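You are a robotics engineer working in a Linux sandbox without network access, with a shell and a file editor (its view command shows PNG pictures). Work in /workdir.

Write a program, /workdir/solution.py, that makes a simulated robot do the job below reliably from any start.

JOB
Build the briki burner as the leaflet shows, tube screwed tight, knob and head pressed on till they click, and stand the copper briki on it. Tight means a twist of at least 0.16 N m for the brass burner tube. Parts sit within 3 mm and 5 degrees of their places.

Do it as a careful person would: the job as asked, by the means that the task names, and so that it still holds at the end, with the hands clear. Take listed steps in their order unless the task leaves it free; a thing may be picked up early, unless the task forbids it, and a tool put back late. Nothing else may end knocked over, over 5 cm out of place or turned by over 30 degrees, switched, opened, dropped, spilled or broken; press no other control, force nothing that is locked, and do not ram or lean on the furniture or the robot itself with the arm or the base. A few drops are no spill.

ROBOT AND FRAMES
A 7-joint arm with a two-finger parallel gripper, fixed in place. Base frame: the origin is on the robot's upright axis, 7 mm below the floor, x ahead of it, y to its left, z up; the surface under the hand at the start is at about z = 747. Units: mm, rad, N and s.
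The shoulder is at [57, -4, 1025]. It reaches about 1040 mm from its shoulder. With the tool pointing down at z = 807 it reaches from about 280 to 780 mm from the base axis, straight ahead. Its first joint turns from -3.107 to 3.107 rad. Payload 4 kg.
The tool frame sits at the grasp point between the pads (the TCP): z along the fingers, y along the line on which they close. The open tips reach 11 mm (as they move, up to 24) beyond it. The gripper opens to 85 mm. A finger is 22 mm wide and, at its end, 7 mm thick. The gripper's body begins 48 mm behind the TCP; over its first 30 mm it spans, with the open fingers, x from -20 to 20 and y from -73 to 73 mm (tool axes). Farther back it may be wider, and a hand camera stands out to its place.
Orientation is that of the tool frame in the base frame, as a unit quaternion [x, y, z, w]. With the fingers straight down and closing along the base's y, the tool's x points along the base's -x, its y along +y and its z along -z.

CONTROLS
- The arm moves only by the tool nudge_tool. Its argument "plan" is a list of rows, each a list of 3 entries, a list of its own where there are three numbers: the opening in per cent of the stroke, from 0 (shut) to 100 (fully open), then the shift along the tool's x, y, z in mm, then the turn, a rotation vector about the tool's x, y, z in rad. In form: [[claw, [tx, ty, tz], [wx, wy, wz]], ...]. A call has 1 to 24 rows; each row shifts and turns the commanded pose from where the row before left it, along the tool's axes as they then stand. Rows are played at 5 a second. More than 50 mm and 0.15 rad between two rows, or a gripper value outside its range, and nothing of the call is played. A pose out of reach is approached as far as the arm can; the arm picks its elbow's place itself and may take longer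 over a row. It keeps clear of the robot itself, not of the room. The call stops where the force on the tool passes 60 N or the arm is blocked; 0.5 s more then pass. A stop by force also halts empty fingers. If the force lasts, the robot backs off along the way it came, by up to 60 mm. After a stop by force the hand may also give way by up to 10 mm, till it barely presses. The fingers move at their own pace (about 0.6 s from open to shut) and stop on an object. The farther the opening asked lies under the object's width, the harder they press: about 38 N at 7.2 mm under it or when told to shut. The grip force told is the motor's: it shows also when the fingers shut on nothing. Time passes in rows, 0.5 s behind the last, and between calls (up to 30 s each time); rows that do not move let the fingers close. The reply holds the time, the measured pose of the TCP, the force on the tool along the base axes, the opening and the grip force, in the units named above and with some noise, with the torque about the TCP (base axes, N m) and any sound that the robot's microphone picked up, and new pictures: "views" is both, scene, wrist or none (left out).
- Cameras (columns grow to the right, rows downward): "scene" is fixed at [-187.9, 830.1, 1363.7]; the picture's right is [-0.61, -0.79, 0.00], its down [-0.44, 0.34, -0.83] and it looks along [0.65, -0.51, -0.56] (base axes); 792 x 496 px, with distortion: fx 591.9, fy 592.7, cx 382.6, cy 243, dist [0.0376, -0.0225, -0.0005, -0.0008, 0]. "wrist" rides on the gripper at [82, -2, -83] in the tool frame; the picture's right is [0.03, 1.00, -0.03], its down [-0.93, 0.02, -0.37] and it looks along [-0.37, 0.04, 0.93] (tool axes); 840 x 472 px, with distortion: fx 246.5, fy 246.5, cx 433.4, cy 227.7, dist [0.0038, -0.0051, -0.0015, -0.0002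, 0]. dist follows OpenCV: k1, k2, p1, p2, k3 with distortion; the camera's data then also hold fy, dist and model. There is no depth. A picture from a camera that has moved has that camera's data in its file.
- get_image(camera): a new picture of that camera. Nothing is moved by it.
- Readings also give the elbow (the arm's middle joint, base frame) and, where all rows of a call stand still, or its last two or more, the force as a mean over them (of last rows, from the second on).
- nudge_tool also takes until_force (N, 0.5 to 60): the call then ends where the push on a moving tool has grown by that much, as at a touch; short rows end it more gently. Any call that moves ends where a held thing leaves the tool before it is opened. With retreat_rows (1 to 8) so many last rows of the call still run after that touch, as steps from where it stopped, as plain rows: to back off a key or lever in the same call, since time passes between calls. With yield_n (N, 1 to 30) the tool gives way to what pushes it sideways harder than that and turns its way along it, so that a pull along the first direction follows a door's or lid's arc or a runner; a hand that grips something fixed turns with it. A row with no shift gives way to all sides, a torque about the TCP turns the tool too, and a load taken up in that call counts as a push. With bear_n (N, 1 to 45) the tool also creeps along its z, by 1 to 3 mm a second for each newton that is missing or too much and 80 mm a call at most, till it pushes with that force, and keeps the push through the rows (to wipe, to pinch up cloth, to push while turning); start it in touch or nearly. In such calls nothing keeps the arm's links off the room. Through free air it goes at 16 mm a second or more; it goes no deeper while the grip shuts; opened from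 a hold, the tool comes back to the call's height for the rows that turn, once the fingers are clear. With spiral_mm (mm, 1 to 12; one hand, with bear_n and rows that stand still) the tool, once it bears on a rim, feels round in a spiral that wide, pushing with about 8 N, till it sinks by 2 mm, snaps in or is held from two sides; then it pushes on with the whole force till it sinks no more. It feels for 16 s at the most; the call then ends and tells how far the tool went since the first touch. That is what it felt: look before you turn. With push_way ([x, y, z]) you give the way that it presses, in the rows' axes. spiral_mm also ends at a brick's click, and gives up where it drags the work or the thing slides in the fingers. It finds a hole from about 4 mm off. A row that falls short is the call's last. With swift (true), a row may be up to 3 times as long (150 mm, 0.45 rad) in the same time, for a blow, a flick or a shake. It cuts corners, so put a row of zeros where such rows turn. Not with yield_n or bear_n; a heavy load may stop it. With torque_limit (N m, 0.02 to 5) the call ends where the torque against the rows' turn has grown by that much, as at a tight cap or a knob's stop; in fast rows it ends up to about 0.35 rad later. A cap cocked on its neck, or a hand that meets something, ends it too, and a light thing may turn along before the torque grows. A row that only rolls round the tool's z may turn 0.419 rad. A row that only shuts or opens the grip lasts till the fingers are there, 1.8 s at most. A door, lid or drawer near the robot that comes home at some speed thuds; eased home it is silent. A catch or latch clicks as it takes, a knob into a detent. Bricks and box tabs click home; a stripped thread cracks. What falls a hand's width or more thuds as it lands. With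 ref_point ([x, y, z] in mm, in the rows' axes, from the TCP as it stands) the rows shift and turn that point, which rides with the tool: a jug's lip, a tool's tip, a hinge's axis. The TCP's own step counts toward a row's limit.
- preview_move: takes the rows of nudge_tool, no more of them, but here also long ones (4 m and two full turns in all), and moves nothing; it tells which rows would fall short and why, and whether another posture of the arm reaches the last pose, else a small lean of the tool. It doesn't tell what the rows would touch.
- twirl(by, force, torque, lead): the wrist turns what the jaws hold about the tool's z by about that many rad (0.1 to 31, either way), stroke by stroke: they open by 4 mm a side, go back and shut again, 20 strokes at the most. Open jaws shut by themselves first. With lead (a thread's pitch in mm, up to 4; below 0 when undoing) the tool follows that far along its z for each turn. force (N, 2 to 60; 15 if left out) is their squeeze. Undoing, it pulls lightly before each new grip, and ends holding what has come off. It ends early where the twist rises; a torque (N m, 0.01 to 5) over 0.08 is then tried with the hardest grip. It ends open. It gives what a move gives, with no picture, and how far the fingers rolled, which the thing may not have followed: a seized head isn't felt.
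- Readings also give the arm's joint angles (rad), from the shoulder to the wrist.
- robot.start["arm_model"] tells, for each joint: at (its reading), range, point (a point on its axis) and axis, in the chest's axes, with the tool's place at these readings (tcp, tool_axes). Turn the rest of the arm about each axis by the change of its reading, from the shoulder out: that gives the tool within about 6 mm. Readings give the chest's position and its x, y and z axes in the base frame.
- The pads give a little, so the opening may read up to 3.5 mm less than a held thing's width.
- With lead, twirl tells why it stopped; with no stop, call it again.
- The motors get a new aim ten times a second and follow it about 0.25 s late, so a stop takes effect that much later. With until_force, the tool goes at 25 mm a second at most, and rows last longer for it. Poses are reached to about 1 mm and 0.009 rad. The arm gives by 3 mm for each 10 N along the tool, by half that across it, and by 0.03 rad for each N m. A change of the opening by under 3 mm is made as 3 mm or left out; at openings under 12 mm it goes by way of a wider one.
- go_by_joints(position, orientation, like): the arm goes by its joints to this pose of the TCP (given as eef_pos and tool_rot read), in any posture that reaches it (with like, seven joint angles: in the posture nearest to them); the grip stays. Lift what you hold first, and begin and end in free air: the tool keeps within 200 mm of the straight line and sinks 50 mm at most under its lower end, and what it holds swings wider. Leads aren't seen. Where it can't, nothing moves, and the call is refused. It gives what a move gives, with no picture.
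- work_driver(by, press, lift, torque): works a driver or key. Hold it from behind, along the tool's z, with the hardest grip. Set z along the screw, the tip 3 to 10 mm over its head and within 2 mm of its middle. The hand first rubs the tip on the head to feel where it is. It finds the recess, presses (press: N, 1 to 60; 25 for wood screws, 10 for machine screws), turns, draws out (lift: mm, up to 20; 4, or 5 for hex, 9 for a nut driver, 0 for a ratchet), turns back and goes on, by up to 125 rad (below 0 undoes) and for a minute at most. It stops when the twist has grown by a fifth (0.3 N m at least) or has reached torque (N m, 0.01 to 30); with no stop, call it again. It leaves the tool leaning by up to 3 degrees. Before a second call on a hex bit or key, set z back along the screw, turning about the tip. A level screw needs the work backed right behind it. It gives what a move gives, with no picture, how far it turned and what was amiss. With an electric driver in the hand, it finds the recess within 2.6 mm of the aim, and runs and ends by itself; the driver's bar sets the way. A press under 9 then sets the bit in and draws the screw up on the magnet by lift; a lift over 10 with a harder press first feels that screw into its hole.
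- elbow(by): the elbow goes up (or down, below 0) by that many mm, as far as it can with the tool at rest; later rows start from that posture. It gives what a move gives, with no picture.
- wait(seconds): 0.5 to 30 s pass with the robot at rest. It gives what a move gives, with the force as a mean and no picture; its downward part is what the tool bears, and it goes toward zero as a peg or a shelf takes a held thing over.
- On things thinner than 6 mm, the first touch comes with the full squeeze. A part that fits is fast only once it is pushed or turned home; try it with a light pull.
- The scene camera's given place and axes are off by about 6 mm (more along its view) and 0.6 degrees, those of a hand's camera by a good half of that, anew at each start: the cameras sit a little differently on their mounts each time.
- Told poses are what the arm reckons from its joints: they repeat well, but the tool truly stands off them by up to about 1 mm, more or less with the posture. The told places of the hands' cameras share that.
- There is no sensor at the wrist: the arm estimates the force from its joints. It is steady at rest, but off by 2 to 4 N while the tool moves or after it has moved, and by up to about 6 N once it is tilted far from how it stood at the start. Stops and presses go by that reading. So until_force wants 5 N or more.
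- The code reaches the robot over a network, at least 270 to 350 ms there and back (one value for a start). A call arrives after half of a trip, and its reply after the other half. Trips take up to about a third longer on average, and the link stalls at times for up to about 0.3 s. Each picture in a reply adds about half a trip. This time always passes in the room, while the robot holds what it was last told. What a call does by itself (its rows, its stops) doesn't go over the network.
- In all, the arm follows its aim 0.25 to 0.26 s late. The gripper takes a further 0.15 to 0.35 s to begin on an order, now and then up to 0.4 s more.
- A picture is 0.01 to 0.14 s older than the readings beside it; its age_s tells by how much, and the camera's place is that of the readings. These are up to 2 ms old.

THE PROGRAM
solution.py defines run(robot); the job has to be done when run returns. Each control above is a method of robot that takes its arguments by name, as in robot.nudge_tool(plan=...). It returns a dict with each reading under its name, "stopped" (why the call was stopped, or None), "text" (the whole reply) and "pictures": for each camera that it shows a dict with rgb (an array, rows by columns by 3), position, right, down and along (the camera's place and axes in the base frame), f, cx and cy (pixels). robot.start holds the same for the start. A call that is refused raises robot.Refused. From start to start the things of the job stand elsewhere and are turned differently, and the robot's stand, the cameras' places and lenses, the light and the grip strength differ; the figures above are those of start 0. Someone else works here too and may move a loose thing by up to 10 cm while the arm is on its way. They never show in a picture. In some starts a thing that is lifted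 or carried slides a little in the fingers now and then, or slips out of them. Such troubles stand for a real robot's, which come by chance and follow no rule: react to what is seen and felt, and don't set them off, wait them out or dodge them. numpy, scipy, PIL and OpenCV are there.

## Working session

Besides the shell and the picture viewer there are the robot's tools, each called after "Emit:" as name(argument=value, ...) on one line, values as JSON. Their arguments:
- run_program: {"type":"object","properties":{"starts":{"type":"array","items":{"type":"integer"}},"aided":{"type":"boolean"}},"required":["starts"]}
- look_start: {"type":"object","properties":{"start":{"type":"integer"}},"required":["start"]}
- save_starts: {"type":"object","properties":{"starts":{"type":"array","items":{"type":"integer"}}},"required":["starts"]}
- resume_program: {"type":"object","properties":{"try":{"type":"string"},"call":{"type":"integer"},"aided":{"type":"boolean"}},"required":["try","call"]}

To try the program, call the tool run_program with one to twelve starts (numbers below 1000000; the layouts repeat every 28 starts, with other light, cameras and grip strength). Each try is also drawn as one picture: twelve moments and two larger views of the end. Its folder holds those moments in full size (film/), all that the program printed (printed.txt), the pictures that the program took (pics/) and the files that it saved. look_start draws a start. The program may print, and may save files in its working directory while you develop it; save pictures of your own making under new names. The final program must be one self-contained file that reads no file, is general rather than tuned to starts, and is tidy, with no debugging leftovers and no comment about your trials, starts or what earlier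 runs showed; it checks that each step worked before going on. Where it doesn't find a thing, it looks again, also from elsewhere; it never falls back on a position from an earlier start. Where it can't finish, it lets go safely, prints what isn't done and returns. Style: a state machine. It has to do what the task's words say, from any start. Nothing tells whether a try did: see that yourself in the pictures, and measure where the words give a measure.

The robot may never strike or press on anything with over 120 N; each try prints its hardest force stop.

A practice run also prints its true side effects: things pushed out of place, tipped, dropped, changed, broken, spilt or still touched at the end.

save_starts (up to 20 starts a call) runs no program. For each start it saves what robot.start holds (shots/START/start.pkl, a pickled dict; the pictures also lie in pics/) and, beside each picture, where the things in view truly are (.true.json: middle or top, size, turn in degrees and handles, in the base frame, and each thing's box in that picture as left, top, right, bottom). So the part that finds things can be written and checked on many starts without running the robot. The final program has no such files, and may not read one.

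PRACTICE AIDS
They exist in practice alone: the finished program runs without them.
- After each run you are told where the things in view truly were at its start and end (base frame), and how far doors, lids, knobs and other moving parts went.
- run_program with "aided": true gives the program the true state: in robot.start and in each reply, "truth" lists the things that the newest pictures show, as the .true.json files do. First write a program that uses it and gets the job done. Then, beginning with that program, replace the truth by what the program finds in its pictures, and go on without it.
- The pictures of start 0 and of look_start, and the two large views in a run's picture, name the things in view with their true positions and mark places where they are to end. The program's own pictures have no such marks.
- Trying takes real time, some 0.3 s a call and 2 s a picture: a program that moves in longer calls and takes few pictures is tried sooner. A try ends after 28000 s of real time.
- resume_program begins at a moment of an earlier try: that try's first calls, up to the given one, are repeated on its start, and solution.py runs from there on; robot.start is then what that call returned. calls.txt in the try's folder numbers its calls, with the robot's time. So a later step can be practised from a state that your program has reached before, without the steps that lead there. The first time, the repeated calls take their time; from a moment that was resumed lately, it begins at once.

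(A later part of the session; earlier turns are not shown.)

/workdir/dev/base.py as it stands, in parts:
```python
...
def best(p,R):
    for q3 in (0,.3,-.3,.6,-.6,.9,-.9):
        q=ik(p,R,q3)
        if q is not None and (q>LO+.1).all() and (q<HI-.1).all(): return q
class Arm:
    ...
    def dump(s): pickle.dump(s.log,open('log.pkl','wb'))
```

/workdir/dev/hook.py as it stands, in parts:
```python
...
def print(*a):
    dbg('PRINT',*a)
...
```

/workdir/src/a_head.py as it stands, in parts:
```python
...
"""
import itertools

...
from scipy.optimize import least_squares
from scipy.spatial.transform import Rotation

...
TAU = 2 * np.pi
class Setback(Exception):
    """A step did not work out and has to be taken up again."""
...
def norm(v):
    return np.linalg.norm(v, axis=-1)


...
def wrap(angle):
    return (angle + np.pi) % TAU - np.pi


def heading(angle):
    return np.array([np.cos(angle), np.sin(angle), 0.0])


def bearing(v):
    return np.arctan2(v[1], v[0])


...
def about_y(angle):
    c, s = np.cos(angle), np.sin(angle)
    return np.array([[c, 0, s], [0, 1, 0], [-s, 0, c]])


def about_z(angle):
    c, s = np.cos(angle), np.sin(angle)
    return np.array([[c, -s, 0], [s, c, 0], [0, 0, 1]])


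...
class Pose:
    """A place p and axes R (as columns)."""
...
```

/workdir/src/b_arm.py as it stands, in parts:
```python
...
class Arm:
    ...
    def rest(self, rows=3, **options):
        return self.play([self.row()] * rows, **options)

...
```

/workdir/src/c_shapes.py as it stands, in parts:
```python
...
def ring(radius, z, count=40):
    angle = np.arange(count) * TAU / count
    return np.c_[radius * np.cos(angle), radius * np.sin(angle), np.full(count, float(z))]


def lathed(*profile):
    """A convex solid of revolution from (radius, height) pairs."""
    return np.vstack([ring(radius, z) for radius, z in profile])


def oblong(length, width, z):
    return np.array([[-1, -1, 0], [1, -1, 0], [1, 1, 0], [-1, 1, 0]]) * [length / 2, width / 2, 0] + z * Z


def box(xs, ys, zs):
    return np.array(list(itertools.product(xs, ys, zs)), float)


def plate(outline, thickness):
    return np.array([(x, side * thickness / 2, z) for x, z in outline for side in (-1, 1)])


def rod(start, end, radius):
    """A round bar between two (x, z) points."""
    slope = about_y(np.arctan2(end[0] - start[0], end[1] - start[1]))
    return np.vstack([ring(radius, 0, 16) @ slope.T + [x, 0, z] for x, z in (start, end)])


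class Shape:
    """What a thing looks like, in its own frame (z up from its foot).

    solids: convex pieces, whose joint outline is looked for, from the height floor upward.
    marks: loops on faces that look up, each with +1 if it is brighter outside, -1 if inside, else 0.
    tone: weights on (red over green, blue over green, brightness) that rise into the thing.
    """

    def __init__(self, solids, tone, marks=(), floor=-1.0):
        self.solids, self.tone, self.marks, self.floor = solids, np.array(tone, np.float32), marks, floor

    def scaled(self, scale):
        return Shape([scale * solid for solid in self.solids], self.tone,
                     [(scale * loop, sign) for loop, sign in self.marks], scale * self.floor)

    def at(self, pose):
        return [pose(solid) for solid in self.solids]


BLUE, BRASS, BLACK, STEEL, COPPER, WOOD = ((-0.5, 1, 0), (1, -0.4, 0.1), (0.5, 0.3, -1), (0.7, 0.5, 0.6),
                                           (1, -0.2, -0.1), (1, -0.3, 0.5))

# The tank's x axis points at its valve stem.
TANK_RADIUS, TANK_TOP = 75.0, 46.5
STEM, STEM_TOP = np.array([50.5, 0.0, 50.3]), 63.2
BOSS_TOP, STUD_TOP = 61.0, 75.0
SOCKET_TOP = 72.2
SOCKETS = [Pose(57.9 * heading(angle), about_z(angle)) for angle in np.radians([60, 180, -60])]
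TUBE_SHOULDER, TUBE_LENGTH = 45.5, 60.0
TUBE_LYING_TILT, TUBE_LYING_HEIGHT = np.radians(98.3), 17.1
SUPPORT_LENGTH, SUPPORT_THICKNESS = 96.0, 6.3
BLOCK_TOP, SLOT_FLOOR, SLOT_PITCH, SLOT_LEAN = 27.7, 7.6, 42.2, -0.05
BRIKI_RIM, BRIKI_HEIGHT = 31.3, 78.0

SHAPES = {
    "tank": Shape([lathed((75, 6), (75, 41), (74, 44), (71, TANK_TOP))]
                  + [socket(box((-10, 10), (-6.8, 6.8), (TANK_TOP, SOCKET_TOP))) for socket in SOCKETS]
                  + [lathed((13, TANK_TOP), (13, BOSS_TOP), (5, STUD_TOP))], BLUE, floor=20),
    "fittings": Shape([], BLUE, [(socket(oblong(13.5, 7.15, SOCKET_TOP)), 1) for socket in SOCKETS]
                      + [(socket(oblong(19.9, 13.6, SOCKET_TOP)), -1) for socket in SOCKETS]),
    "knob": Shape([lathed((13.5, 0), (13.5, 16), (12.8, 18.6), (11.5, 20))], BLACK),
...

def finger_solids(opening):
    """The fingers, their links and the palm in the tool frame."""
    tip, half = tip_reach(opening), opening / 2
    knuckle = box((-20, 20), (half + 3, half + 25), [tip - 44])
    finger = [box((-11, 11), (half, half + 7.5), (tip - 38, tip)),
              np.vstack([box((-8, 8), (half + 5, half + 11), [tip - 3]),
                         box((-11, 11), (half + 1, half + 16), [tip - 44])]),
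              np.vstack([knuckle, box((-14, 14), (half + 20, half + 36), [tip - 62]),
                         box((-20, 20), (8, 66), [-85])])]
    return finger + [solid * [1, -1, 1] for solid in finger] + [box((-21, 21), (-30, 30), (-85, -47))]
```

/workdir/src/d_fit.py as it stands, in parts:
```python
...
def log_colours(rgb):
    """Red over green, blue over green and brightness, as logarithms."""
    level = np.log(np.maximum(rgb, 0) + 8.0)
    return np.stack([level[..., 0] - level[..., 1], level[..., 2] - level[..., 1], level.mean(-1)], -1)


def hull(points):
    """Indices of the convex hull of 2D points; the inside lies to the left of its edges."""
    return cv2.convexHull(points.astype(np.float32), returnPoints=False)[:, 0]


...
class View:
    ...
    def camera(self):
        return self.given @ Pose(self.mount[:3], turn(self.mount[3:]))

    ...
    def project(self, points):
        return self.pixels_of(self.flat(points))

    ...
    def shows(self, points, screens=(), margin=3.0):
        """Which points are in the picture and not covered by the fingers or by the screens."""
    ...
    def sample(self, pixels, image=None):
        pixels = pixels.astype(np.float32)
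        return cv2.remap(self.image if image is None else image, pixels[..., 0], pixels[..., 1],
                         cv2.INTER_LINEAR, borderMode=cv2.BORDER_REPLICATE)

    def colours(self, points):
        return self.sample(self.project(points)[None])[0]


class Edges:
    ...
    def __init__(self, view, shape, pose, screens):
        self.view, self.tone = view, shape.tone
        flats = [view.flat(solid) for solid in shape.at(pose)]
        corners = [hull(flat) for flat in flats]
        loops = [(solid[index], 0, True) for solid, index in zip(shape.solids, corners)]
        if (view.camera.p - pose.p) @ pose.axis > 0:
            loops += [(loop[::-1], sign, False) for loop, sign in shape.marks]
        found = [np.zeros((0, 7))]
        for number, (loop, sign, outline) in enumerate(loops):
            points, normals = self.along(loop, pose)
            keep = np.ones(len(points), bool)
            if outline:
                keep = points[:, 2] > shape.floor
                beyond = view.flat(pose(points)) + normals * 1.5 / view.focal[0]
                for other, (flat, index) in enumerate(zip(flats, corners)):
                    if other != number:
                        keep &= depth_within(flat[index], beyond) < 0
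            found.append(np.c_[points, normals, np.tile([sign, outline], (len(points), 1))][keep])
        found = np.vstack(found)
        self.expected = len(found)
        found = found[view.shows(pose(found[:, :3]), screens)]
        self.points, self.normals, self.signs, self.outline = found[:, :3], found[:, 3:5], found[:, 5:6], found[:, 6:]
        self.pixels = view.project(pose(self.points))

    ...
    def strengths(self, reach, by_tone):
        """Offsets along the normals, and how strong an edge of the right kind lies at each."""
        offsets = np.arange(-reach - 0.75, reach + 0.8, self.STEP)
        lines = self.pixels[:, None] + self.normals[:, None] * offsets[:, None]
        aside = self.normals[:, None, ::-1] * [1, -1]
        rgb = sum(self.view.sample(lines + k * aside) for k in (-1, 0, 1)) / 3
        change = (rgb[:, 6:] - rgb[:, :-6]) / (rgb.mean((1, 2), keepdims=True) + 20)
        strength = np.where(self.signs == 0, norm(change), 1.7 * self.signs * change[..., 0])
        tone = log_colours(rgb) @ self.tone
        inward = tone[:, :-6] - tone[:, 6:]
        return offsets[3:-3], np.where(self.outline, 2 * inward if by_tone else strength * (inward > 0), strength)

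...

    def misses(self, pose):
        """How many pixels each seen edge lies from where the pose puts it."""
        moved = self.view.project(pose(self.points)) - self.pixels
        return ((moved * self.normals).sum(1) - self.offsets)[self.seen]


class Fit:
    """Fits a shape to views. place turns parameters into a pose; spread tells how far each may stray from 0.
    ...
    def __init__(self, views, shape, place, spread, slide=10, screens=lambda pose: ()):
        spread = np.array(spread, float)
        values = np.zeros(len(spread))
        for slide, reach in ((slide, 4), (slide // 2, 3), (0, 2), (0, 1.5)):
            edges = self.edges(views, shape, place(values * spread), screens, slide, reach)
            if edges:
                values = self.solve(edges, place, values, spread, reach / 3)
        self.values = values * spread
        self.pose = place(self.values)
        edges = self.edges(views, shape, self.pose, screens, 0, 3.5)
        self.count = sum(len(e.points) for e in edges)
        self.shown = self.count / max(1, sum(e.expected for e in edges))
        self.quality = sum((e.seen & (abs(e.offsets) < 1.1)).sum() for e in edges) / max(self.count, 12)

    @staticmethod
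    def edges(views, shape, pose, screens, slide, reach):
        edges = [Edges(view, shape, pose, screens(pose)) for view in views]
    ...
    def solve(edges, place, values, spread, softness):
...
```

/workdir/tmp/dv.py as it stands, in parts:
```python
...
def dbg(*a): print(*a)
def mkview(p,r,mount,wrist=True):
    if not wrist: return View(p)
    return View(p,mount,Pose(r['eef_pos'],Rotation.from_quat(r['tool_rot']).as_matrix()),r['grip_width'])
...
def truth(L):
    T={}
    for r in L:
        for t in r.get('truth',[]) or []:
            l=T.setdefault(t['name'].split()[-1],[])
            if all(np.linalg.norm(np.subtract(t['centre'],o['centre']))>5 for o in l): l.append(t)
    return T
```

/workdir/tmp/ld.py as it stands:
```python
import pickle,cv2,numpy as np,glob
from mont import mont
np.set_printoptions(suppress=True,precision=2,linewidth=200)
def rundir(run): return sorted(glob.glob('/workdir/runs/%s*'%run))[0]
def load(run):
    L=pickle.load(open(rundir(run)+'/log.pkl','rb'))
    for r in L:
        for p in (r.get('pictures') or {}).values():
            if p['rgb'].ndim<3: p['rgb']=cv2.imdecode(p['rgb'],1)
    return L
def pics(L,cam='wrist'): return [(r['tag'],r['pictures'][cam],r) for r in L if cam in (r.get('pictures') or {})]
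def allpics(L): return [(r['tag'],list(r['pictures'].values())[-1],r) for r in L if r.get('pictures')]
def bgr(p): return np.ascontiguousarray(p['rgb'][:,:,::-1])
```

View /workdir/tmp/a.jpg

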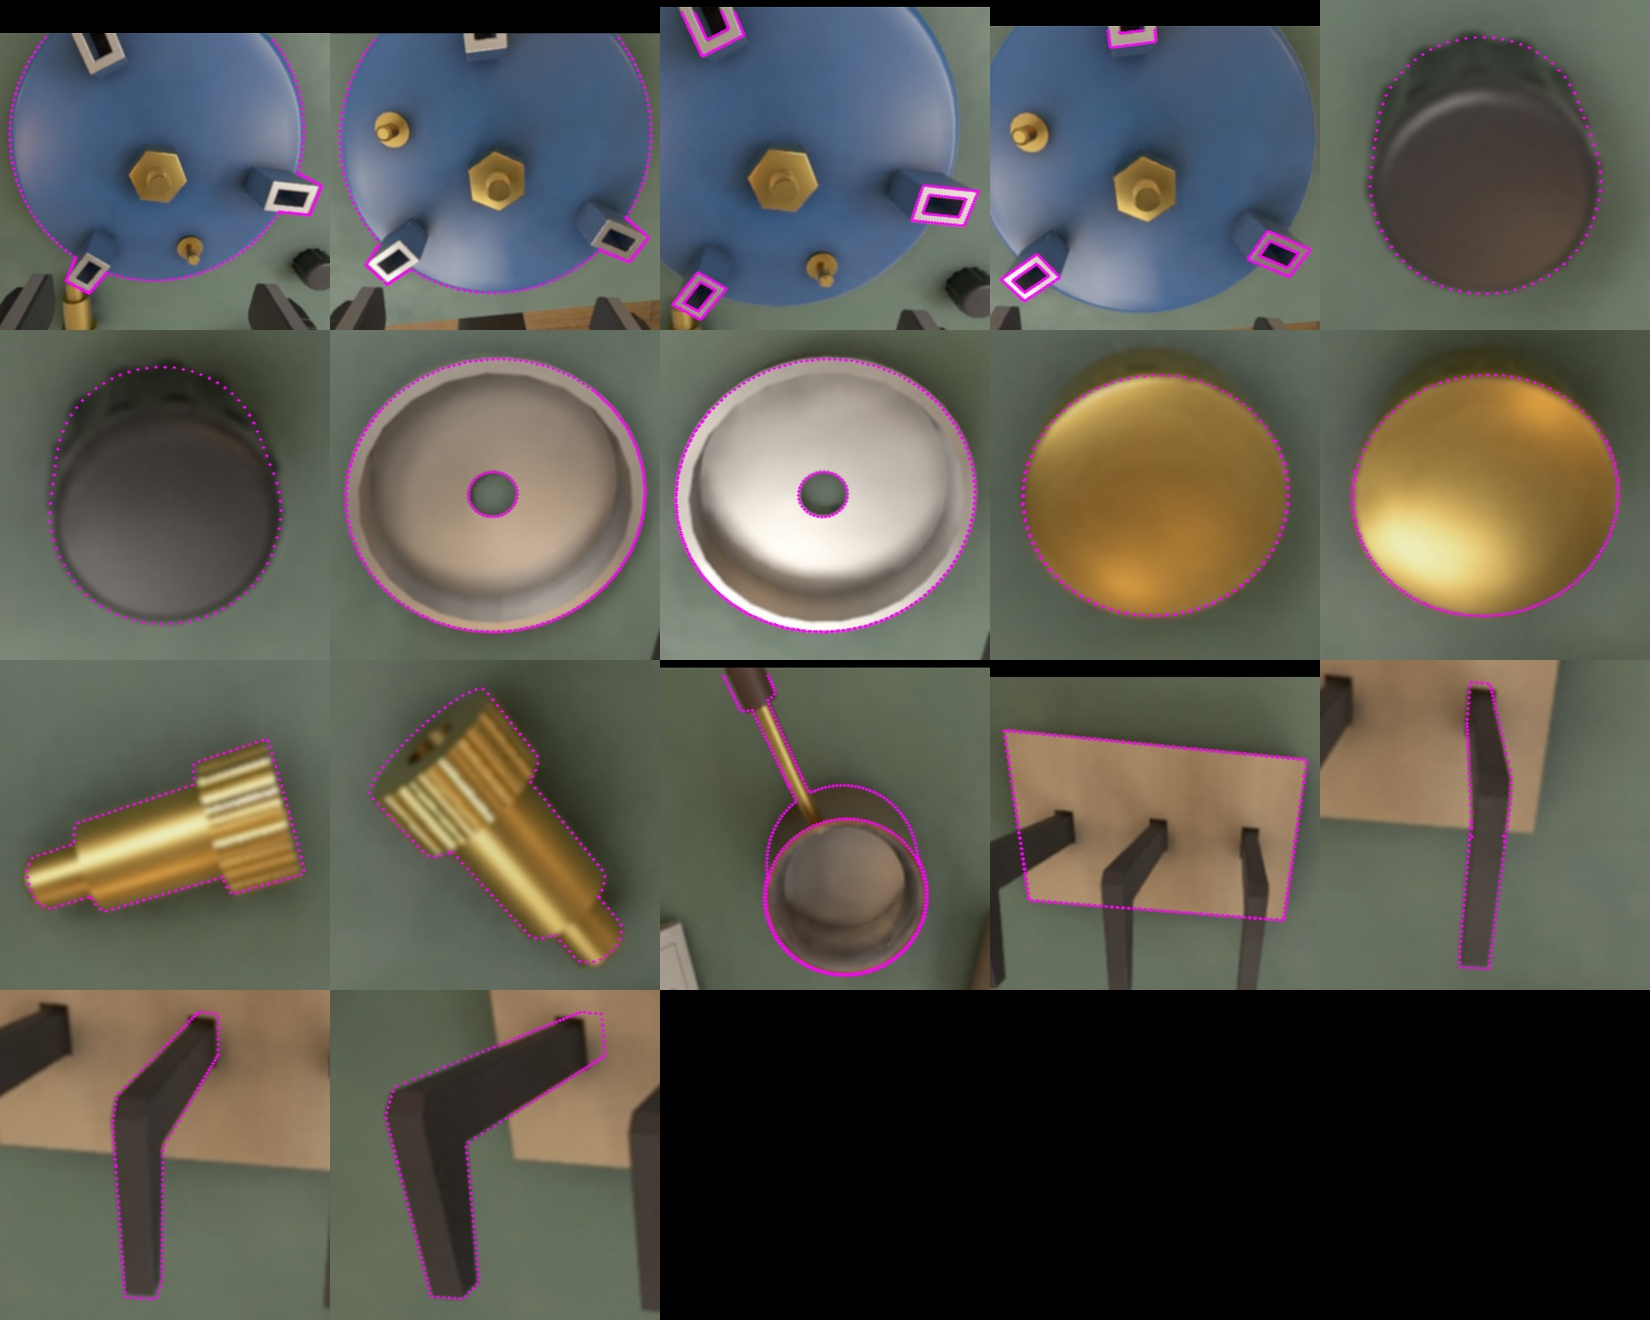

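```bash
cd /workdir/tmp && cat > t3.py <<'EOF'
from dv import *
RUNS=[29,30,35,37,39,43,45,47,20,21,24,27]
C={}
for n in RUNS:
    L=load('008_start%d'%n);T=truth(L);P=pics(L);V=[mkview(p,r,np.zeros(6)) for t,p,r in P][1:]
    tz=T['tank'][0]['foot_top_z'][0];s=T['tank'][0]['size'][0]/150
    refs=[]
    for v in V:
        g=np.mgrid[100:900:15,0:800:15].reshape(2,-1).T;g=g[(g.sum(1)>600)&(g.sum(1)<1100)];g=np.c_[g,np.full(len(g),tz)]
        g=g[v.shows(g)];c=log_colours(v.colours(g));c=c[(c[:,0]<-.0)&(c[:,1]<-.0)];ref=np.median(c,0);refs.append(ref)
        C.setdefault('table',[]).append(c-ref)
        for k,z,r in (('tank',46,35),('knob',18,6),('head',17,8),('shield',5,22),('tube',14,3),('block',27,26),('lid',8,15),('nut',16,9),('briki',78,14),('tumbler',4,14),('support',92,0)):
            for t in T.get(k,[]):
                c=np.array([*t['centre'][:2],tz])
                if k=='briki': c=c-43.8*s*heading(np.radians(t['yaw']))
                p=c+ring(r*s,z*s,12);p=p[v.shows(p)]
                if len(p) and norm((v.camera.p-c)[:2])<260: C.setdefault(k,[]).append(log_colours(v.colours(p))-ref)
    print(n,'f %.0f'%V[0].focal[0],np.mean(refs,0),np.ptp(refs,axis=0))
for k,c in C.items():
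    c=np.vstack(c);print('%8s'%k,len(c),*[np.percentile(c[:,i],[2,10,50,90,98]) for i in range(3)])
EOF
python3 t3.py
```

```text
29 f 294 [-0.06 -0.21  4.56] [0.02 0.02 0.13]
30 f 222 [-0.08 -0.33  4.3 ] [0.02 0.05 0.23]
35 f 262 [-0.08 -0.2   4.61] [0.02 0.02 0.19]
37 f 226 [-0.12 -0.24  4.58] [0.01 0.03 0.18]
39 f 260 [-0.1  -0.26  4.7 ] [0.02 0.05 0.15]
43 f 280 [-0.09 -0.25  4.52] [0.03 0.03 0.17]
45 f 223 [-0.08 -0.19  4.41] [0.01 0.02 0.15]
47 f 220 [-0.14 -0.24  4.55] [0.02 0.01 0.14]
20 f 201 [-0.06 -0.19  4.52] [0.02 0.03 0.17]
21 f 270 [-0.07 -0.29  4.89] [0.03 0.04 0.24]
24 f 263 [-0.09 -0.27  4.55] [0.02 0.02 0.19]
27 f 259 [-0.06 -0.22  4.36] [0.01 0.02 0.16]
   table 90792 [-0.04 -0.02  0.    0.03  0.06] [-0.06 -0.04  0.    0.04  0.21] [-0.54 -0.24  0.    0.17  0.25]
    head 814 [0.07 0.12 0.39 0.49 0.54] [-1.16 -1.03 -0.71 -0.27  0.09] [-0.18 -0.13  0.11  0.76  0.96]
   block 716 [0.18 0.27 0.35 0.42 0.44] [-0.34 -0.3  -0.14  0.01  0.12] [-1.02 -0.56  0.12  0.34  0.42]
 support 2052 [0.09 0.14 0.23 0.31 0.38] [-0.09 -0.05  0.06  0.15  0.2 ] [-1.04 -0.93 -0.54 -0.28 -0.11]
 tumbler 206 [-0.03  0.    0.06  0.13  0.15] [-0.03 -0.01  0.05  0.18  0.24] [-0.2  -0.14  0.03  0.28  0.93]
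    tank 1075 [-0.47 -0.42 -0.31 -0.13  0.07] [0.41 0.52 0.61 0.7  0.73] [-0.37 -0.29 -0.11  0.08  0.25]
    knob 837 [0.09 0.12 0.17 0.25 0.3 ] [-0.01  0.05  0.13  0.22  0.24] [-0.74 -0.64 -0.44 -0.07  0.15]
    tube 809 [0.07 0.14 0.37 0.47 0.51] [-1.25 -1.03 -0.68 -0.22 -0.  ] [-0.44 -0.23  0.19  0.82  1.  ]
  shield 743 [0.07 0.09 0.15 0.22 0.29] [0.01 0.06 0.12 0.22 0.24] [0.32 0.4  0.6  1.01 1.15]
     lid 316 [-0.31 -0.26 -0.17  0.06  0.17] [0.15 0.42 0.62 0.73 0.79] [-0.55 -0.41 -0.17  0.04  0.11]
     nut 204 [0.06 0.08 0.13 0.35 0.39] [-0.68 -0.61 -0.22  0.17  0.23] [0.41 0.57 0.78 0.91 1.06]
   briki 524 [0.15 0.18 0.22 0.29 0.32] [-0.07 -0.03  0.04  0.14  0.18] [-0.63 -0.5  -0.21  0.19  0.38]
```

```bash
cd /workdir && python3 - <<'EOF'
import re
s=open('src/c_shapes.py').read()
a=s.index('class Shape:');b=s.index('def finger_solids')
new='''class Shape:
    """What a thing looks like, in its own frame (z up from its foot).

    solids: convex pieces, whose joint outline is looked for, from the height floor upward.
    paint: the name of its colour.
    marks: loops on faces that look up, each with +1 if it is brighter outside, -1 if inside, else 0.
    """

    def __init__(self, solids, paint, marks=(), floor=-1.0):
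        self.solids, self.paint, self.marks, self.floor = solids, paint, marks, floor

    def scaled(self, scale):
        return Shape([scale * solid for solid in self.solids], self.paint,
                     [(scale * loop, sign) for loop, sign in self.marks], scale * self.floor)

    def above(self, floor):
        return Shape(self.solids, self.paint, self.marks, floor)

    def at(self, pose):
        return [pose(solid) for solid in self.solids]

    @functools.cached_property
    def faces(self):
        return [np.unique(ConvexHull(solid).equations.round(4), axis=0) for solid in self.solids]

    def distance(self, points):
        """About how far points lie outside; below 0 they are inside."""
        return np.min([(points @ face[:, :3].T + face[:, 3]).max(-1) for face in self.faces], 0)

    @functools.cached_property
    def probes(self):
        """Points spread just under the surface."""
        corners = np.vstack(self.solids)
        points = np.random.default_rng(0).uniform(corners.min(0), corners.max(0), (6000, 3))
        depth = -self.distance(points)
        return spread_out(points[(depth > 1) & (depth < 5) & (points[:, 2] > self.floor - 4)], 48)


# The tank's x axis points at its valve stem, a support's away from its arm, the briki's along its handle.
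TANK_RADIUS, TANK_TOP = 75.0, 46.5
STEM, STEM_TOP = np.array([50.5, 0.0, 50.3]), 63.2
BOSS_TOP, STUD_TOP = 61.0, 75.0
SOCKET_TOP = 72.2
SOCKETS = [Pose(57.9 * heading(angle), about_z(angle)) for angle in np.radians([60, 180, -60])]
TUBE_SHOULDER, TUBE_LENGTH = 45.5, 60.0
SUPPORT_LENGTH, SUPPORT_THICKNESS = 96.0, 6.3
BLOCK_TOP, SLOT_FLOOR, SLOT_PITCH, SLOT_LEAN = 27.7, 7.6, 42.2, -0.05
BRIKI_RIM, BRIKI_HEIGHT = 31.3, 78.0

SHAPES = {
    "tank": Shape([lathed((75, 6), (75, 42), (74.2, 45), (71.5, TANK_TOP))]
                  + [socket(box((-10, 10), (-6.8, 6.8), (TANK_TOP, SOCKET_TOP))) for socket in SOCKETS]
                  + [lathed((13, TANK_TOP), (13, BOSS_TOP), (5, STUD_TOP))], "blue", floor=20),
    "sockets": Shape([], "blue", [(socket(oblong(13.5, 7.15, SOCKET_TOP)), 1) for socket in SOCKETS]
                     + [(socket(oblong(19.9, 13.6, SOCKET_TOP)), -1) for socket in SOCKETS]),
    "knob": Shape([lathed((13.5, 0), (13.5, 16), (12.8, 18.6), (11.5, 20))], "black"),
    "tube": Shape([lathed((14.8, 0), (14.8, 16)), lathed((10.6, 16), (10.6, TUBE_SHOULDER)),
                   lathed((6.3, TUBE_SHOULDER), (6.3, 58.5), (5.2, TUBE_LENGTH))], "brass"),
    "shield": Shape([lathed((40.3, 0), (40.3, 16.8))], "steel",
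                    [(ring(40.3, 16.8), 0), (ring(7.35, 2.8), 0)], floor=16),
    "head": Shape([lathed((17, 0), (17, 14)), lathed((17.9, 14), (17.9, 17), (12, 19), (1, 20))], "brass",
                  [(ring(17.8, 17.1), 0)], floor=15),
    "support": Shape([plate([(-6.35, 0), (6.35, 0), (6.35, 92), (2.3, 96), (-6.35, 96)], SUPPORT_THICKNESS),
                      plate([(-6.35, 84.5), (-6.35, 96), (-35.85, 96), (-35.85, 89.7)], SUPPORT_THICKNESS)], "black"),
    "block": Shape([box((-36.85, 36.85), (-63.3, 63.3), (0, BLOCK_TOP))], "wood",
                   [(oblong(73.7, 126.6, BLOCK_TOP), 0)], floor=24),
    "briki": Shape([lathed((35, 0), (38.5, 5), (39, 14), (36.5, 32), (28.5, 60)),
                    lathed((28.5, 60), (BRIKI_RIM, BRIKI_HEIGHT - 1), (BRIKI_RIM, BRIKI_HEIGHT)),
                    rod((29, 61), (46, 73), 2.7), rod((46, 73), (71, 84), 2.7), rod((71, 84), (125, 104), 6)],
                   "copper", [(ring(BRIKI_RIM - 0.6, BRIKI_HEIGHT), 0)]),
}

# The ways in which things can rest on the table, the usual one first.
UPRIGHT = Pose()
RESTS = {
    "tank": [UPRIGHT],
    "block": [UPRIGHT],
    "knob": [UPRIGHT],
    "tube": [Pose(16.3 * Z, about_y(np.radians(98.3))), UPRIGHT],
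    "shield": [UPRIGHT],
    "head": [UPRIGHT],
    "briki": [UPRIGHT],
}


'''
s=s[:a]+new+s[b:]
s=s.replace('''class Shape:''','''def spread_out(points, count):
    """So many of the points, as far from each other as may be."""
    chosen, gap = [], norm(points - points.mean(0))
    for _ in range(count):
        chosen.append(points[gap.argmax()])
        gap = np.minimum(gap, norm(points - chosen[-1]))
    return np.array(chosen)


class Shape:''',1)
open('src/c_shapes.py','w').write(s)
s=open('src/a_head.py').read()
s=s.replace('import itertools','import functools\nimport itertools').replace('from scipy.spatial.transform','from scipy.spatial import ConvexHull\nfrom scipy.spatial.transform')
open('src/a_head.py','w').write(s)
s=open('src/d_fit.py').read()
s=s.replace('''def hull(points):''','''def ramp(value, none, full):
    return np.clip((value - none) / (full - none), 0, 1)


# Each paint: how well log colours, taken against the table's, match it; and the way they change into it.
PAINTS = {
    "table": (lambda r, b, v: ramp(abs(r), 0.085, 0.045) * ramp(abs(b), 0.17, 0.09), (0, 0, 0)),
    "blue": (lambda r, b, v: ramp(b - r, 0.3, 0.6), (-0.5, 1, 0)),
    "brass": (lambda r, b, v: ramp(r - b + 0.3 * np.maximum(v, 0), 0.3, 0.65), (1, -0.4, 0.1)),
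    "black": (lambda r, b, v: ramp(r, 0.04, 0.1) * ramp(b, -0.2, -0.08) * ramp(v, 0.25, -0.1), (0.5, 0.3, -1)),
    "steel": (lambda r, b, v: ramp(r, 0.02, 0.07) * ramp(b, -0.1, 0) * ramp(v, 0.05, 0.3), (0.7, 0.5, 0.6)),
    "wood": (lambda r, b, v: ramp(r - b, 0.15, 0.3) * ramp(b, -0.6, -0.4) * ramp(v, -0.6, -0.3), (1, -0.3, 0.5)),
    "copper": (lambda r, b, v: ramp(r, 0.07, 0.14) * ramp(v - r, 0.35, 0.05), (1, -0.2, -0.1)),
}


def hull(points):''')
s=s.replace('''    def colours(self, points):
        return self.sample(self.project(points)[None])[0]
''','''    @functools.cached_property
    def table_colour(self):
        colours = log_colours(self.image[::4, ::4]).reshape(-1, 3)
        green = colours[(colours[:, 0] < 0.03) & (colours[:, 0] + colours[:, 1] < -0.15) & (colours[:, 2] > 3.7)]
        return np.median(green if len(green) else colours, 0)

    def colours(self, pixels):
        """The log colours at rows of pixels, taken against the table's."""
        return log_colours(self.sample(pixels)) - self.table_colour

    def painted(self, pixels, paint):
        return PAINTS[paint][0](*np.moveaxis(self.colours(pixels), -1, 0))
''')
s=s.replace('self.view, self.tone = view, shape.tone','self.view, self.paint = view, shape.paint').replace('log_colours(rgb) @ self.tone','log_colours(rgb) @ PAINTS[self.paint][1]')
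s=s.replace('''    def misses(self, pose):''','''    def beside(self, offset, paint):
        """How well the picture matches a paint so many pixels outside the outline."""
        return self.view.painted((self.pixels + offset * self.normals)[None], paint)[0][self.outline[:, 0] > 0]

    def misses(self, pose):''')
s=s.replace('''/ max(self.count, 12)
''','''/ max(self.count, 12)
        self.inside = mean_of(e.beside(-2.5, shape.paint) for e in edges)
        self.outside = mean_of(e.beside(5, "table") for e in edges)
''')
s=s.replace('''def hull(points):''','''def mean_of(arrays):
    return np.concatenate([[0.0], *arrays]).mean()


def hull(points):''')
open('src/d_fit.py','w').write(s)
EOF
cat > src/e_find.py <<'EOF'
# ---------------------------------------------------------------- finding things

def level(pose):
    """Parameters for a fit: a shift, then a turn about the upright."""
    return lambda values: Pose(pose.p + values[:3], about_z(values[3]) @ pose.R)


def paint_share(views, points, paint):
    """How well the views that show them match a paint at rows of points."""
    total = weight = 0
    for view in views:
        shown = view.shows(points)
        total = total + shown * view.painted(view.project(points), paint)
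        weight = weight + shown
    return total / (weight + 0.1)


def grid(centre, reach, step):
    offsets = np.arange(-reach, reach + step / 2, step)
    return centre + offsets[:, None, None] * X + offsets[None, :, None] * Y


def blobs(views, paint, centre, reach, radius, count):
    """The places round centre, at its height, where a patch of a paint stands out best."""
    step = float(np.clip(radius / 4, 3, 8))
    points = grid(centre, reach + 2 * radius, step)
    share = paint_share(views, points, paint)
    table = paint_share(views, points, "table")
    inner, outer = 0.5 * radius / step, 1.2 * radius / step
    score = ((ndimage.gaussian_filter(share, inner) - 0.8 * ndimage.gaussian_filter(share, outer))
             * ramp(ndimage.gaussian_filter(table, outer), 0.05, 0.4))
    peaks = ((score == ndimage.maximum_filter(score, 2 * int(radius / step) + 1)) & (score > 0.08)
             & (norm(points - centre) < reach))
    return points[peaks][np.argsort(-score[peaks])[:count]]


def nearest_views(views, point, count=3):
    showing = [view for view in views if view.shows(point[None], margin=15)[0]]
    return sorted(showing, key=lambda view: norm(view.camera.p - point))[:count]


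def best_overlap(views, shape, rest, spot, radius, yaws):
    """The pose near a spot in which a resting shape is best covered by its paint."""
    probes = rest(shape.probes)
    middle = probes.mean(0) * [1, 1, 0]
    places = grid(spot, 0.6 * radius, 0.15 * radius).reshape(-1, 3)
    turned = np.array([(probes - middle) @ about_z(yaw).T for yaw in yaws])
    points = (places[:, None, None] + turned).reshape(-1, len(probes), 3)
    score = paint_share(views, points, shape.paint).mean(1).reshape(len(places), len(yaws))
    place, yaw = np.unravel_index(np.argmax(score - 0.02 * norm(places - spot)[:, None] / radius), score.shape)
    return Pose(places[place], about_z(yaws[yaw])) @ (rest + -middle)


def search(views, shape, rest, centre, reach, is_round, count=5, slide=6, rise=2.0):
    """Fits of a shape resting on the table within reach of centre, which lies on the table."""
    probes = rest(shape.probes)
    radius = np.sqrt(ConvexHull(probes[:, :2]).volume / np.pi) + 1
    height = np.percentile(probes[:, 2], 60) * Z
    fits = []
    for spot in blobs(views, shape.paint, centre + height, reach, radius, count):
        near = nearest_views(views, spot)
        if not near:
            continue
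        halves = [[0.0]] if is_round else np.arange(0, TAU, TAU / 36).reshape(2, -1)
        for yaws in halves:
            guess = best_overlap(near, shape, rest, spot - height, radius, yaws)
            fits.append(Fit(near, shape, level(guess), (10, 10, rise, 0 if is_round else 0.3), slide))
    return fits


def face_tank(views, pose, scale):
    """Turns a tank's pose so that its sockets and its stem are where the views have them."""
    yaws = np.arange(0, TAU, TAU / 240)
    rims = np.vstack([socket(oblong(16.7, 10.4, SOCKET_TOP)) for socket in SOCKETS])
    holes = np.vstack([socket(oblong(6, 1, SOCKET_TOP)) for socket in SOCKETS])
    score = 0
    for points, weights in ((rims, (1, -1, 1)), (holes, (0, 0, -1)), (STEM + ring(4, 1, 6), (1, -1, 0))):
        turned = np.array([Pose(pose.p, about_z(yaw))(scale * points) for yaw in yaws])
        for view in views:
            values = view.colours(view.project(turned)) @ weights
            score = score + ((values - np.median(values)) * view.shows(turned)).mean(1)
    return Pose(pose.p, about_z(yaws[np.argmax(score)]))


def calibrate(views, guess, scale):
    """Finds the tank's pose and scale, and corrects the hand camera's mount, from views all round the tank."""
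    body, sockets = SHAPES["tank"].scaled(scale), SHAPES["sockets"].scaled(scale)
    disc = Shape(body.solids[:1], body.paint, floor=body.floor)
    edges, poses = [], []
    for view in views:
        pose = face_tank([view], Fit([view], disc, level(guess), (20, 20, 20, 0), slide=14).pose, scale)
        fit = Fit([view], sockets, level(pose), (10, 10, 10, 0.1), slide=4)
        if fit.quality > 0.6 and fit.shown > 0.5:
            edges += Fit.edges([view], sockets, fit.pose, lambda pose: (), 0, 1.5)
            poses.append(fit.pose)
    if len(edges) < 3:
        raise Setback("the tank's sockets were not made out")
    mount, start = views[0].mount, Pose(guess.p, poses[0].R)

    def place(values):
        mount[:] = values[5:]
        return Pose(start.p + values[:3], about_z(values[3]) @ start.R * (1 + values[4]))

    spread = np.array([30, 30, 30, 0.3, 0.1, 4, 4, 4, 0.006, 0.006, 0.006])
    values = np.zeros(len(spread))
    for softness in (10, 2, 0.5):
        values = Fit.solve(edges, place, values, spread, softness)
    edges = Fit.edges([e.view for e in edges], sockets, place(values * spread), lambda pose: (), 0, 2.5)
    values = Fit.solve(edges, place, values, spread, 0.5) * spread
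    pose = place(values)
    agreement = [(abs(e.misses(pose)) < 1).sum() / len(e.points) for e in edges]
    dbg('calib', len(edges), np.array(agreement), mount[:3], mount[3:] * 1000, pose.p, scale * (1 + values[4]))
    if min(agreement) < 0.5:
        mount[:] = 0
        raise Setback("the views of the tank do not agree")
    return Pose(pose.p, about_z(pose.yaw)), scale * (1 + values[4])


EOF
cd tmp; cat > t4.py <<'EOF'
from dv import *
RUNS=[29,30,35,37,39,43,45,47,20,21,24,27]
CAL={}
for n in RUNS:
    L=load('008_start%d'%n);T=truth(L);P=pics(L);m=np.zeros(6);V=[mkview(p,r,m) for t,p,r in P][1:]
    tz=T['tank'][0]['foot_top_z'][0];s=T['tank'][0]['size'][0]/150
    t0=time.time();b=SHAPES['tank'].scaled(.95);disc=Shape(b.solids[:1],'blue',floor=20)
    F=search(V[:6],disc,UPRIGHT,np.array([500,350,742.]),600,True,rise=20)
    sc=lambda f:f.quality*f.inside*f.outside
    F.sort(key=lambda f:-sc(f));t1=time.time()
    print(n,T['tank'][0]['centre'],tz,'s %.3f'%s,T['tank'][0]['yaw']-90,[(f.pose.p.round(),round(f.quality,2),round(f.inside,2),round(f.outside,2)) for f in F[:2]].__repr__().replace('np.float64','').replace('array',''))
    try:
        pose,sca=calibrate(V[6:],F[0].pose,.95);print('    yaw %.1f'%np.degrees(pose.yaw),'t %.1f %.1f'%(t1-t0,time.time()-t1));CAL[n]=(m.copy(),pose.p,pose.yaw,sca)
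    except Setback as e: print(e)
pickle.dump(CAL,open('cal8.pkl','wb'))
EOF
python3 t4.py
```

```text
29 [495.0, 357.0, 768.0] 735.0 s 0.880 -111.0 [(([494., 356., 713.]), (0.33), (0.63), (0.9)), (([396., 618., 744.]), (0.11), (0.34), (0.7))]
calib 4 [1. 1. 1. 1.] [ 1.63 -1.88 -3.29] [-0.81 -0.88  0.36] [495.   356.96 734.69] 0.8845194232337585
    yaw -111.0 t 0.5 0.4
30 [579.0, 355.0, 775.0] 741.0 s 0.907 -127.0 [(([577., 354., 737.]), (0.55), (0.81), (0.85)), (([394., 526., 759.]), (0.17), (0.35), (0.64))]
calib 4 [1. 1. 1. 1.] [-1.43  0.53  1.07] [ 2.21 -1.62  1.04] [578.66 355.09 739.56] 0.9220669646192519
    yaw -127.1 t 0.6 0.3
35 [442.0, 230.0, 768.0] 732.0 s 0.973 62.0 [(([441., 232., 735.]), (0.84), (0.79), (0.91)), (([365., 562., 732.]), (0.16), (0.38), (0.7))]
calib 4 [1. 1. 1. 1.] [ 2.63  0.2  -1.77] [-1.12 -2.57 -3.02] [441.88 229.6  731.03] 0.9768618183050404
    yaw 62.1 t 0.5 0.3
37 [470.0, 186.0, 783.0] 749.0 s 0.893 32.0 [(([467., 187., 738.]), (0.47), (0.62), (0.96)), (([356., 501., 735.]), (0.09), (0.36), (0.74))]
calib 4 [1. 1. 1. 1.] [ 0.39 -0.45 -1.02] [-0.29  3.45  0.06] [469.79 185.61 749.23] 0.9042684850202516
    yaw 32.5 t 0.5 0.3
39 [643.0, 294.0, 768.0] 733.0 s 0.940 -143.0 [(([644., 296., 730.]), (0.82), (0.84), (0.94)), (([417., 483., 747.]), (0.1), (0.23), (0.68))]
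calib 4 [1. 1. 1. 1.] [-0.76 -0.08 -2.38] [-2.97  5.61 -1.78] [643.77 293.87 734.94] 0.9380030849038549
    yaw -142.8 t 0.4 0.3
43 [517.0, 441.0, 769.0] 733.0 s 0.967 8.0 [(([518., 443., 730.]), (0.9), (0.76), (0.74)), (([393., 597., 772.]), (0.2), (0.31), (0.73))]
calib 4 [1. 1. 1. 1.] [-0.04  2.66 -5.71] [-2.77  2.12 -1.56] [516.74 440.44 733.69] 0.9673096519839662
    yaw 8.0 t 0.4 0.3
45 [557.0, 324.0, 783.0] 747.0 s 0.973 -138.0 [(([557., 322., 754.]), (0.92), (0.82), (0.98)), (([417., 545., 720.]), (0.12), (0.42), (0.65))]
calib 4 [1. 1. 1. 1.] [ 0.24 -2.49  1.04] [-4.37 -0.91 -3.95] [556.99 324.18 746.53] 0.9808800321360917
    yaw -137.5 t 0.5 0.3
47 [422.0, 443.0, 776.0] 741.0 s 0.933 -175.0 [(([419., 447., 735.]), (0.82), (0.81), (0.9)), (([345., 764., 716.]), (0.19), (0.41), (0.61))]
calib 4 [1. 1. 1. 1.] [ 0.93  1.41 -2.77] [ 0.2   2.51 -0.43] [421.03 444.   742.33] 0.9344386980589624
    yaw -175.0 t 0.6 0.4
20 [562.0, 449.0, 772.0] 734.0 s 1.000 -158.0 [(([561., 451., 742.]), (0.56), (0.7), (0.89)), (([305., 601., 762.]), (0.2), (0.34), (0.52))]
calib 4 [1. 1. 1. 1.] [-0.12  0.41 -3.35] [-2.09 -0.93 -1.02] [561.84 449.85 735.37] 1.001153692736757
    yaw -158.5 t 0.5 0.3
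21 [542.0, 403.0, 771.0] 733.0 s 1.013 -29.0 [(([542., 403., 753.]), (0.43), (0.72), (0.87)), (([365., 622., 744.]), (0.07), (0.26), (0.69))]
calib 4 [1. 1. 1. 1.] [-1.04  0.51  3.61] [-3.81  1.78 -0.96] [541.55 402.6  732.84] 1.0115956560303265
    yaw -29.4 t 0.7 0.3
24 [556.0, 372.0, 775.0] 738.0 s 0.973 -50.0 [(([552., 371., 741.]), (0.91), (0.81), (0.83)), (([296., 535., 744.]), (0.18), (0.18), (0.58))]
calib 4 [1. 1. 1. 1.] [ 1.27 -3.04 -2.13] [-1.08 -1.26 -0.33] [555.95 371.72 737.38] 0.9761544122985758
    yaw -50.1 t 0.4 0.3
27 [424.0, 436.0, 775.0] 741.0 s 0.893 -117.0 [(([426., 439., 725.]), (0.49), (0.74), (0.95)), (([240., 660., 745.]), (0.11), (0.4), (0.62))]
calib 4 [1. 1. 1. 1.] [-0.73  3.41 -3.91] [-2.8   3.66 -2.41] [423.82 436.36 741.79] 0.8986934890432772
    yaw -117.1 t 0.4 0.3
```

```bash
cd /workdir/tmp; cat > t5.py <<'EOF'
from dv import *
import sys
CAL=pickle.load(open('cal8.pkl','rb'));R={}
for n,(m,tp,ty,s) in CAL.items():
    L=load('008_start%d'%n);T=truth(L);P=pics(L);V=[mkview(p,r,m) for t,p,r in P][1:];s=T['tank'][0]['size'][0]/150
    for k in sys.argv[1:]:
        sh=SHAPES[k].scaled(s);rest=RESTS[k][0];rest=Pose(rest.p*s,rest.R);t0=time.time()
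        F=search(V[:6],sh,rest,np.array([500,350,tp[2]]),520,k in('knob','shield','head'),count=8)
        sc=lambda f:f.quality*f.inside*f.outside
        F.sort(key=lambda f:-sc(f));t=T[k][0]
        def ok(f):
            c=np.vstack(sh.solids);c=f.pose((c.max(0)+c.min(0))/2)
            dy=wrap(np.radians(t['yaw'])-(bearing(f.pose.axis) if k=='tube' else f.pose.yaw))
            return norm((c-t['centre'])[:2])<8 and (k not in('tube','briki') or abs(dy)<.3)
        g=[f for f in F if ok(f)][:1];b=[f for f in F if not ok(f)][:1]
        d=lambda f:'%.2f (%.2f %.2f %.2f)'%(sc(f),f.quality,f.inside,f.outside)
        R.setdefault(k,[]).append('%s %d good %s bad %s %s t%.1f'%(k,n,d(g[0]) if g else None,d(b[0]) if b else None,b[0].pose.p[:2].round() if b else '',time.time()-t0))
for k in R: print('\n'.join(R[k]))
EOF
python3 t5.py knob head shield tube block briki
```

```text
knob 29 good 0.86 (0.98 0.89 0.98) bad 0.04 (0.37 0.39 0.30) [321. 753.] t1.8
knob 30 good 0.75 (0.86 0.96 0.91) bad 0.10 (0.38 0.93 0.29) [346. 195.] t1.4
knob 35 good 0.82 (1.00 0.84 0.98) bad 0.07 (0.26 0.94 0.30) [291. 217.] t1.6
knob 37 good 0.96 (1.00 0.98 0.98) bad 0.10 (0.36 0.63 0.45) [280. 827.] t1.5
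knob 39 good 0.96 (1.00 0.98 0.98) bad 0.07 (0.33 0.33 0.60) [389. 691.] t1.7
knob 43 good 0.81 (1.00 0.83 0.97) bad 0.05 (0.39 0.33 0.42) [343. 731.] t1.6
knob 45 good 0.87 (1.00 0.89 0.98) bad 0.06 (0.47 0.35 0.38) [344. 656.] t1.5
knob 47 good 0.86 (1.00 0.88 0.98) bad 0.07 (0.23 0.98 0.30) [556. 174.] t1.6
knob 20 good 0.90 (1.00 0.94 0.95) bad 0.07 (0.43 0.35 0.44) [198. 702.] t1.2
knob 21 good 0.88 (1.00 0.89 0.98) bad 0.15 (0.31 0.98 0.48) [880. 284.] t1.4
knob 24 good 0.83 (1.00 0.90 0.93) bad 0.10 (0.30 0.89 0.36) [682.  -2.] t1.4
knob 27 good 0.57 (0.88 0.66 0.98) bad 0.10 (0.31 0.89 0.35) [185. 307.] t1.4
head 29 good 0.87 (1.00 0.89 0.97) bad 0.70 (0.93 0.78 0.97) [153. 617.] t1.5
head 30 good 0.89 (0.95 0.97 0.97) bad 0.88 (0.94 0.97 0.97) [189. 540.] t1.2
head 35 good 0.60 (0.96 0.64 0.97) bad 0.23 (0.44 0.53 0.98) [ 80. 605.] t1.3
head 37 good 0.92 (1.00 0.95 0.97) bad 0.51 (0.78 0.69 0.94) [123. 472.] t1.3
head 39 good 0.72 (1.00 0.76 0.94) bad 0.27 (0.33 0.95 0.86) [850. 204.] t1.3
head 43 good 0.80 (1.00 0.94 0.85) bad 0.28 (0.37 0.77 0.97) [173. 617.] t1.3
head 45 good 0.93 (1.00 0.97 0.96) bad 0.35 (0.41 0.97 0.87) [447. 491.] t1.3
head 47 good 0.94 (1.00 0.97 0.97) bad 0.20 (0.58 0.86 0.39) [628. 364.] t1.2
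head 20 good 0.72 (0.88 0.85 0.96) bad 0.25 (0.34 0.77 0.95) [ 73. 550.] t1.0
head 21 good 0.86 (1.00 0.89 0.98) bad 0.16 (0.30 0.58 0.89) [322. 554.] t1.1
head 24 good 0.75 (0.94 0.84 0.96) bad 0.20 (0.37 0.58 0.96) [ 88. 521.] t1.3
head 27 good 0.81 (0.96 0.88 0.95) bad 0.13 (0.24 0.81 0.69) [239. 496.] t1.3
shield 29 good 0.64 (0.76 0.85 0.99) bad 0.09 (0.26 0.38 0.95) [365. 792.] t1.1
shield 30 good 0.96 (0.98 0.99 0.99) bad 0.12 (0.21 0.89 0.61) [162. 703.] t1.0
shield 35 good 0.97 (0.99 0.98 0.99) bad 0.11 (0.25 0.82 0.53) [716. 767.] t1.0
shield 37 good 0.58 (0.93 0.64 0.97) bad 0.14 (0.26 0.77 0.72) [215. 540.] t1.1
shield 39 good 0.90 (0.95 0.96 0.99) bad 0.10 (0.25 0.93 0.45) [192. 672.] t1.1
shield 43 good 0.85 (0.93 0.93 0.99) bad 0.09 (0.29 0.35 0.95) [390. 767.] t1.2
shield 45 good 0.84 (0.97 0.88 0.99) bad 0.16 (0.28 0.94 0.58) [171. 687.] t1.0
shield 47 good 0.31 (0.85 0.37 0.98) bad 0.02 (0.25 0.69 0.11) [784. 599.] t0.6
shield 20 good 0.52 (0.90 0.58 0.99) bad 0.13 (0.24 0.74 0.75) [238. 727.] t0.9
shield 21 good 0.47 (0.80 0.62 0.94) bad 0.11 (0.33 0.34 0.94) [281. 751.] t1.1
shield 24 good 0.58 (0.86 0.68 0.99) bad 0.09 (0.23 0.47 0.79) [212. 548.] t1.0
shield 27 good 0.74 (0.96 0.78 0.99) bad 0.05 (0.30 0.78 0.20) [733. 453.] t1.0
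tube 29 good 0.49 (0.59 0.98 0.84) bad 0.16 (0.35 0.61 0.74) [615. 420.] t4.0
tube 30 good 0.50 (0.55 0.99 0.91) bad 0.25 (0.43 0.59 0.98) [193. 536.] t3.5
tube 35 good 0.38 (0.42 0.97 0.94) bad 0.16 (0.35 0.50 0.93) [286. 347.] t3.9
tube 37 good 0.53 (0.57 0.96 0.95) bad 0.24 (0.39 0.76 0.81) [593. 350.] t3.5
tube 39 good 0.36 (0.39 0.99 0.94) bad 0.21 (0.41 0.71 0.72) [823. 218.] t3.8
tube 43 good 0.54 (0.60 0.99 0.91) bad 0.14 (0.33 0.60 0.72) [362. 477.] t3.9
tube 45 good 0.49 (0.50 0.99 0.98) bad 0.28 (0.49 0.67 0.85) [100. 602.] t3.8
tube 47 good 0.57 (0.59 0.99 0.99) bad 0.20 (0.33 0.75 0.82) [505. 640.] t3.3
tube 20 good 0.63 (0.66 0.99 0.96) bad 0.22 (0.44 0.56 0.89) [297. 357.] t3.4
tube 21 good 0.43 (0.52 0.88 0.94) bad 0.17 (0.35 0.62 0.79) [340. 518.] t3.4
tube 24 good 0.46 (0.49 0.98 0.95) bad 0.18 (0.40 0.50 0.92) [301. 283.] t3.6
tube 27 good 0.32 (0.34 0.96 0.96) bad 0.18 (0.38 0.56 0.84) [214. 499.] t3.3
block 29 good 0.47 (0.85 0.87 0.64) bad 0.03 (0.16 0.24 0.79) [366. 485.] t3.3
block 30 good 0.64 (0.91 0.86 0.82) bad 0.06 (0.20 0.38 0.82) [771. 144.] t2.5
block 35 good 0.49 (0.90 0.86 0.64) bad 0.03 (0.20 0.20 0.74) [644.  31.] t2.2
block 37 good 0.58 (0.92 0.87 0.73) bad 0.02 (0.27 0.22 0.34) [787.  62.] t2.8
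block 39 good 0.50 (0.84 0.86 0.69) bad 0.01 (0.15 0.15 0.46) [833.  49.] t3.2
block 43 good 0.42 (0.91 0.91 0.50) bad 0.02 (0.14 0.28 0.62) [725. 289.] t2.4
block 45 good 0.69 (0.92 0.92 0.82) bad 0.05 (0.18 0.29 0.91) [802. 309.] t3.3
block 47 good 0.61 (0.92 0.93 0.71) bad 0.03 (0.13 0.31 0.82) [598. 548.] t1.8
block 20 good 0.62 (0.90 0.89 0.77) bad 0.05 (0.25 0.26 0.81) [685. 359.] t1.9
block 21 good 0.43 (0.91 0.69 0.69) bad 0.02 (0.15 0.14 0.93) [373. 558.] t2.1
block 24 good 0.57 (0.92 0.88 0.71) bad 0.02 (0.17 0.14 0.67) [ 45. 556.] t1.2
block 27 good 0.55 (0.82 0.89 0.75) bad 0.06 (0.28 0.40 0.52) [350. 220.] t3.1
briki 29 good 0.51 (0.65 0.95 0.82) bad 0.40 (0.62 0.70 0.93) [853. 345.] t4.8
briki 30 good 0.64 (0.76 0.97 0.87) bad 0.29 (0.53 0.62 0.88) [762. 143.] t3.3
briki 35 good 0.65 (0.74 0.98 0.89) bad 0.26 (0.50 0.58 0.88) [626.  63.] t3.9
briki 37 good 0.44 (0.71 0.99 0.63) bad 0.23 (0.54 0.59 0.74) [759.  55.] t3.7
briki 39 good 0.66 (0.78 0.98 0.87) bad 0.32 (0.59 0.68 0.80) [822.  58.] t4.4
briki 43 good 0.47 (0.69 0.98 0.69) bad 0.25 (0.58 0.82 0.52) [695. 261.] t4.1
briki 45 good 0.70 (0.77 0.95 0.96) bad 0.28 (0.56 0.56 0.88) [770. 298.] t4.4
briki 47 good 0.69 (0.77 1.00 0.90) bad 0.31 (0.53 0.68 0.85) [577. 551.] t4.0
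briki 20 good 0.58 (0.67 1.00 0.88) bad 0.23 (0.51 0.61 0.75) [686. 337.] t3.3
briki 21 good 0.65 (0.72 0.99 0.91) bad 0.36 (0.58 0.72 0.85) [682. 213.] t3.5
briki 24 good 0.60 (0.68 0.95 0.93) bad 0.25 (0.47 0.91 0.60) [576.  80.] t3.3
briki 27 good 0.69 (0.76 0.95 0.95) bad 0.28 (0.54 0.54 0.96) [528. 262.] t2.7
```

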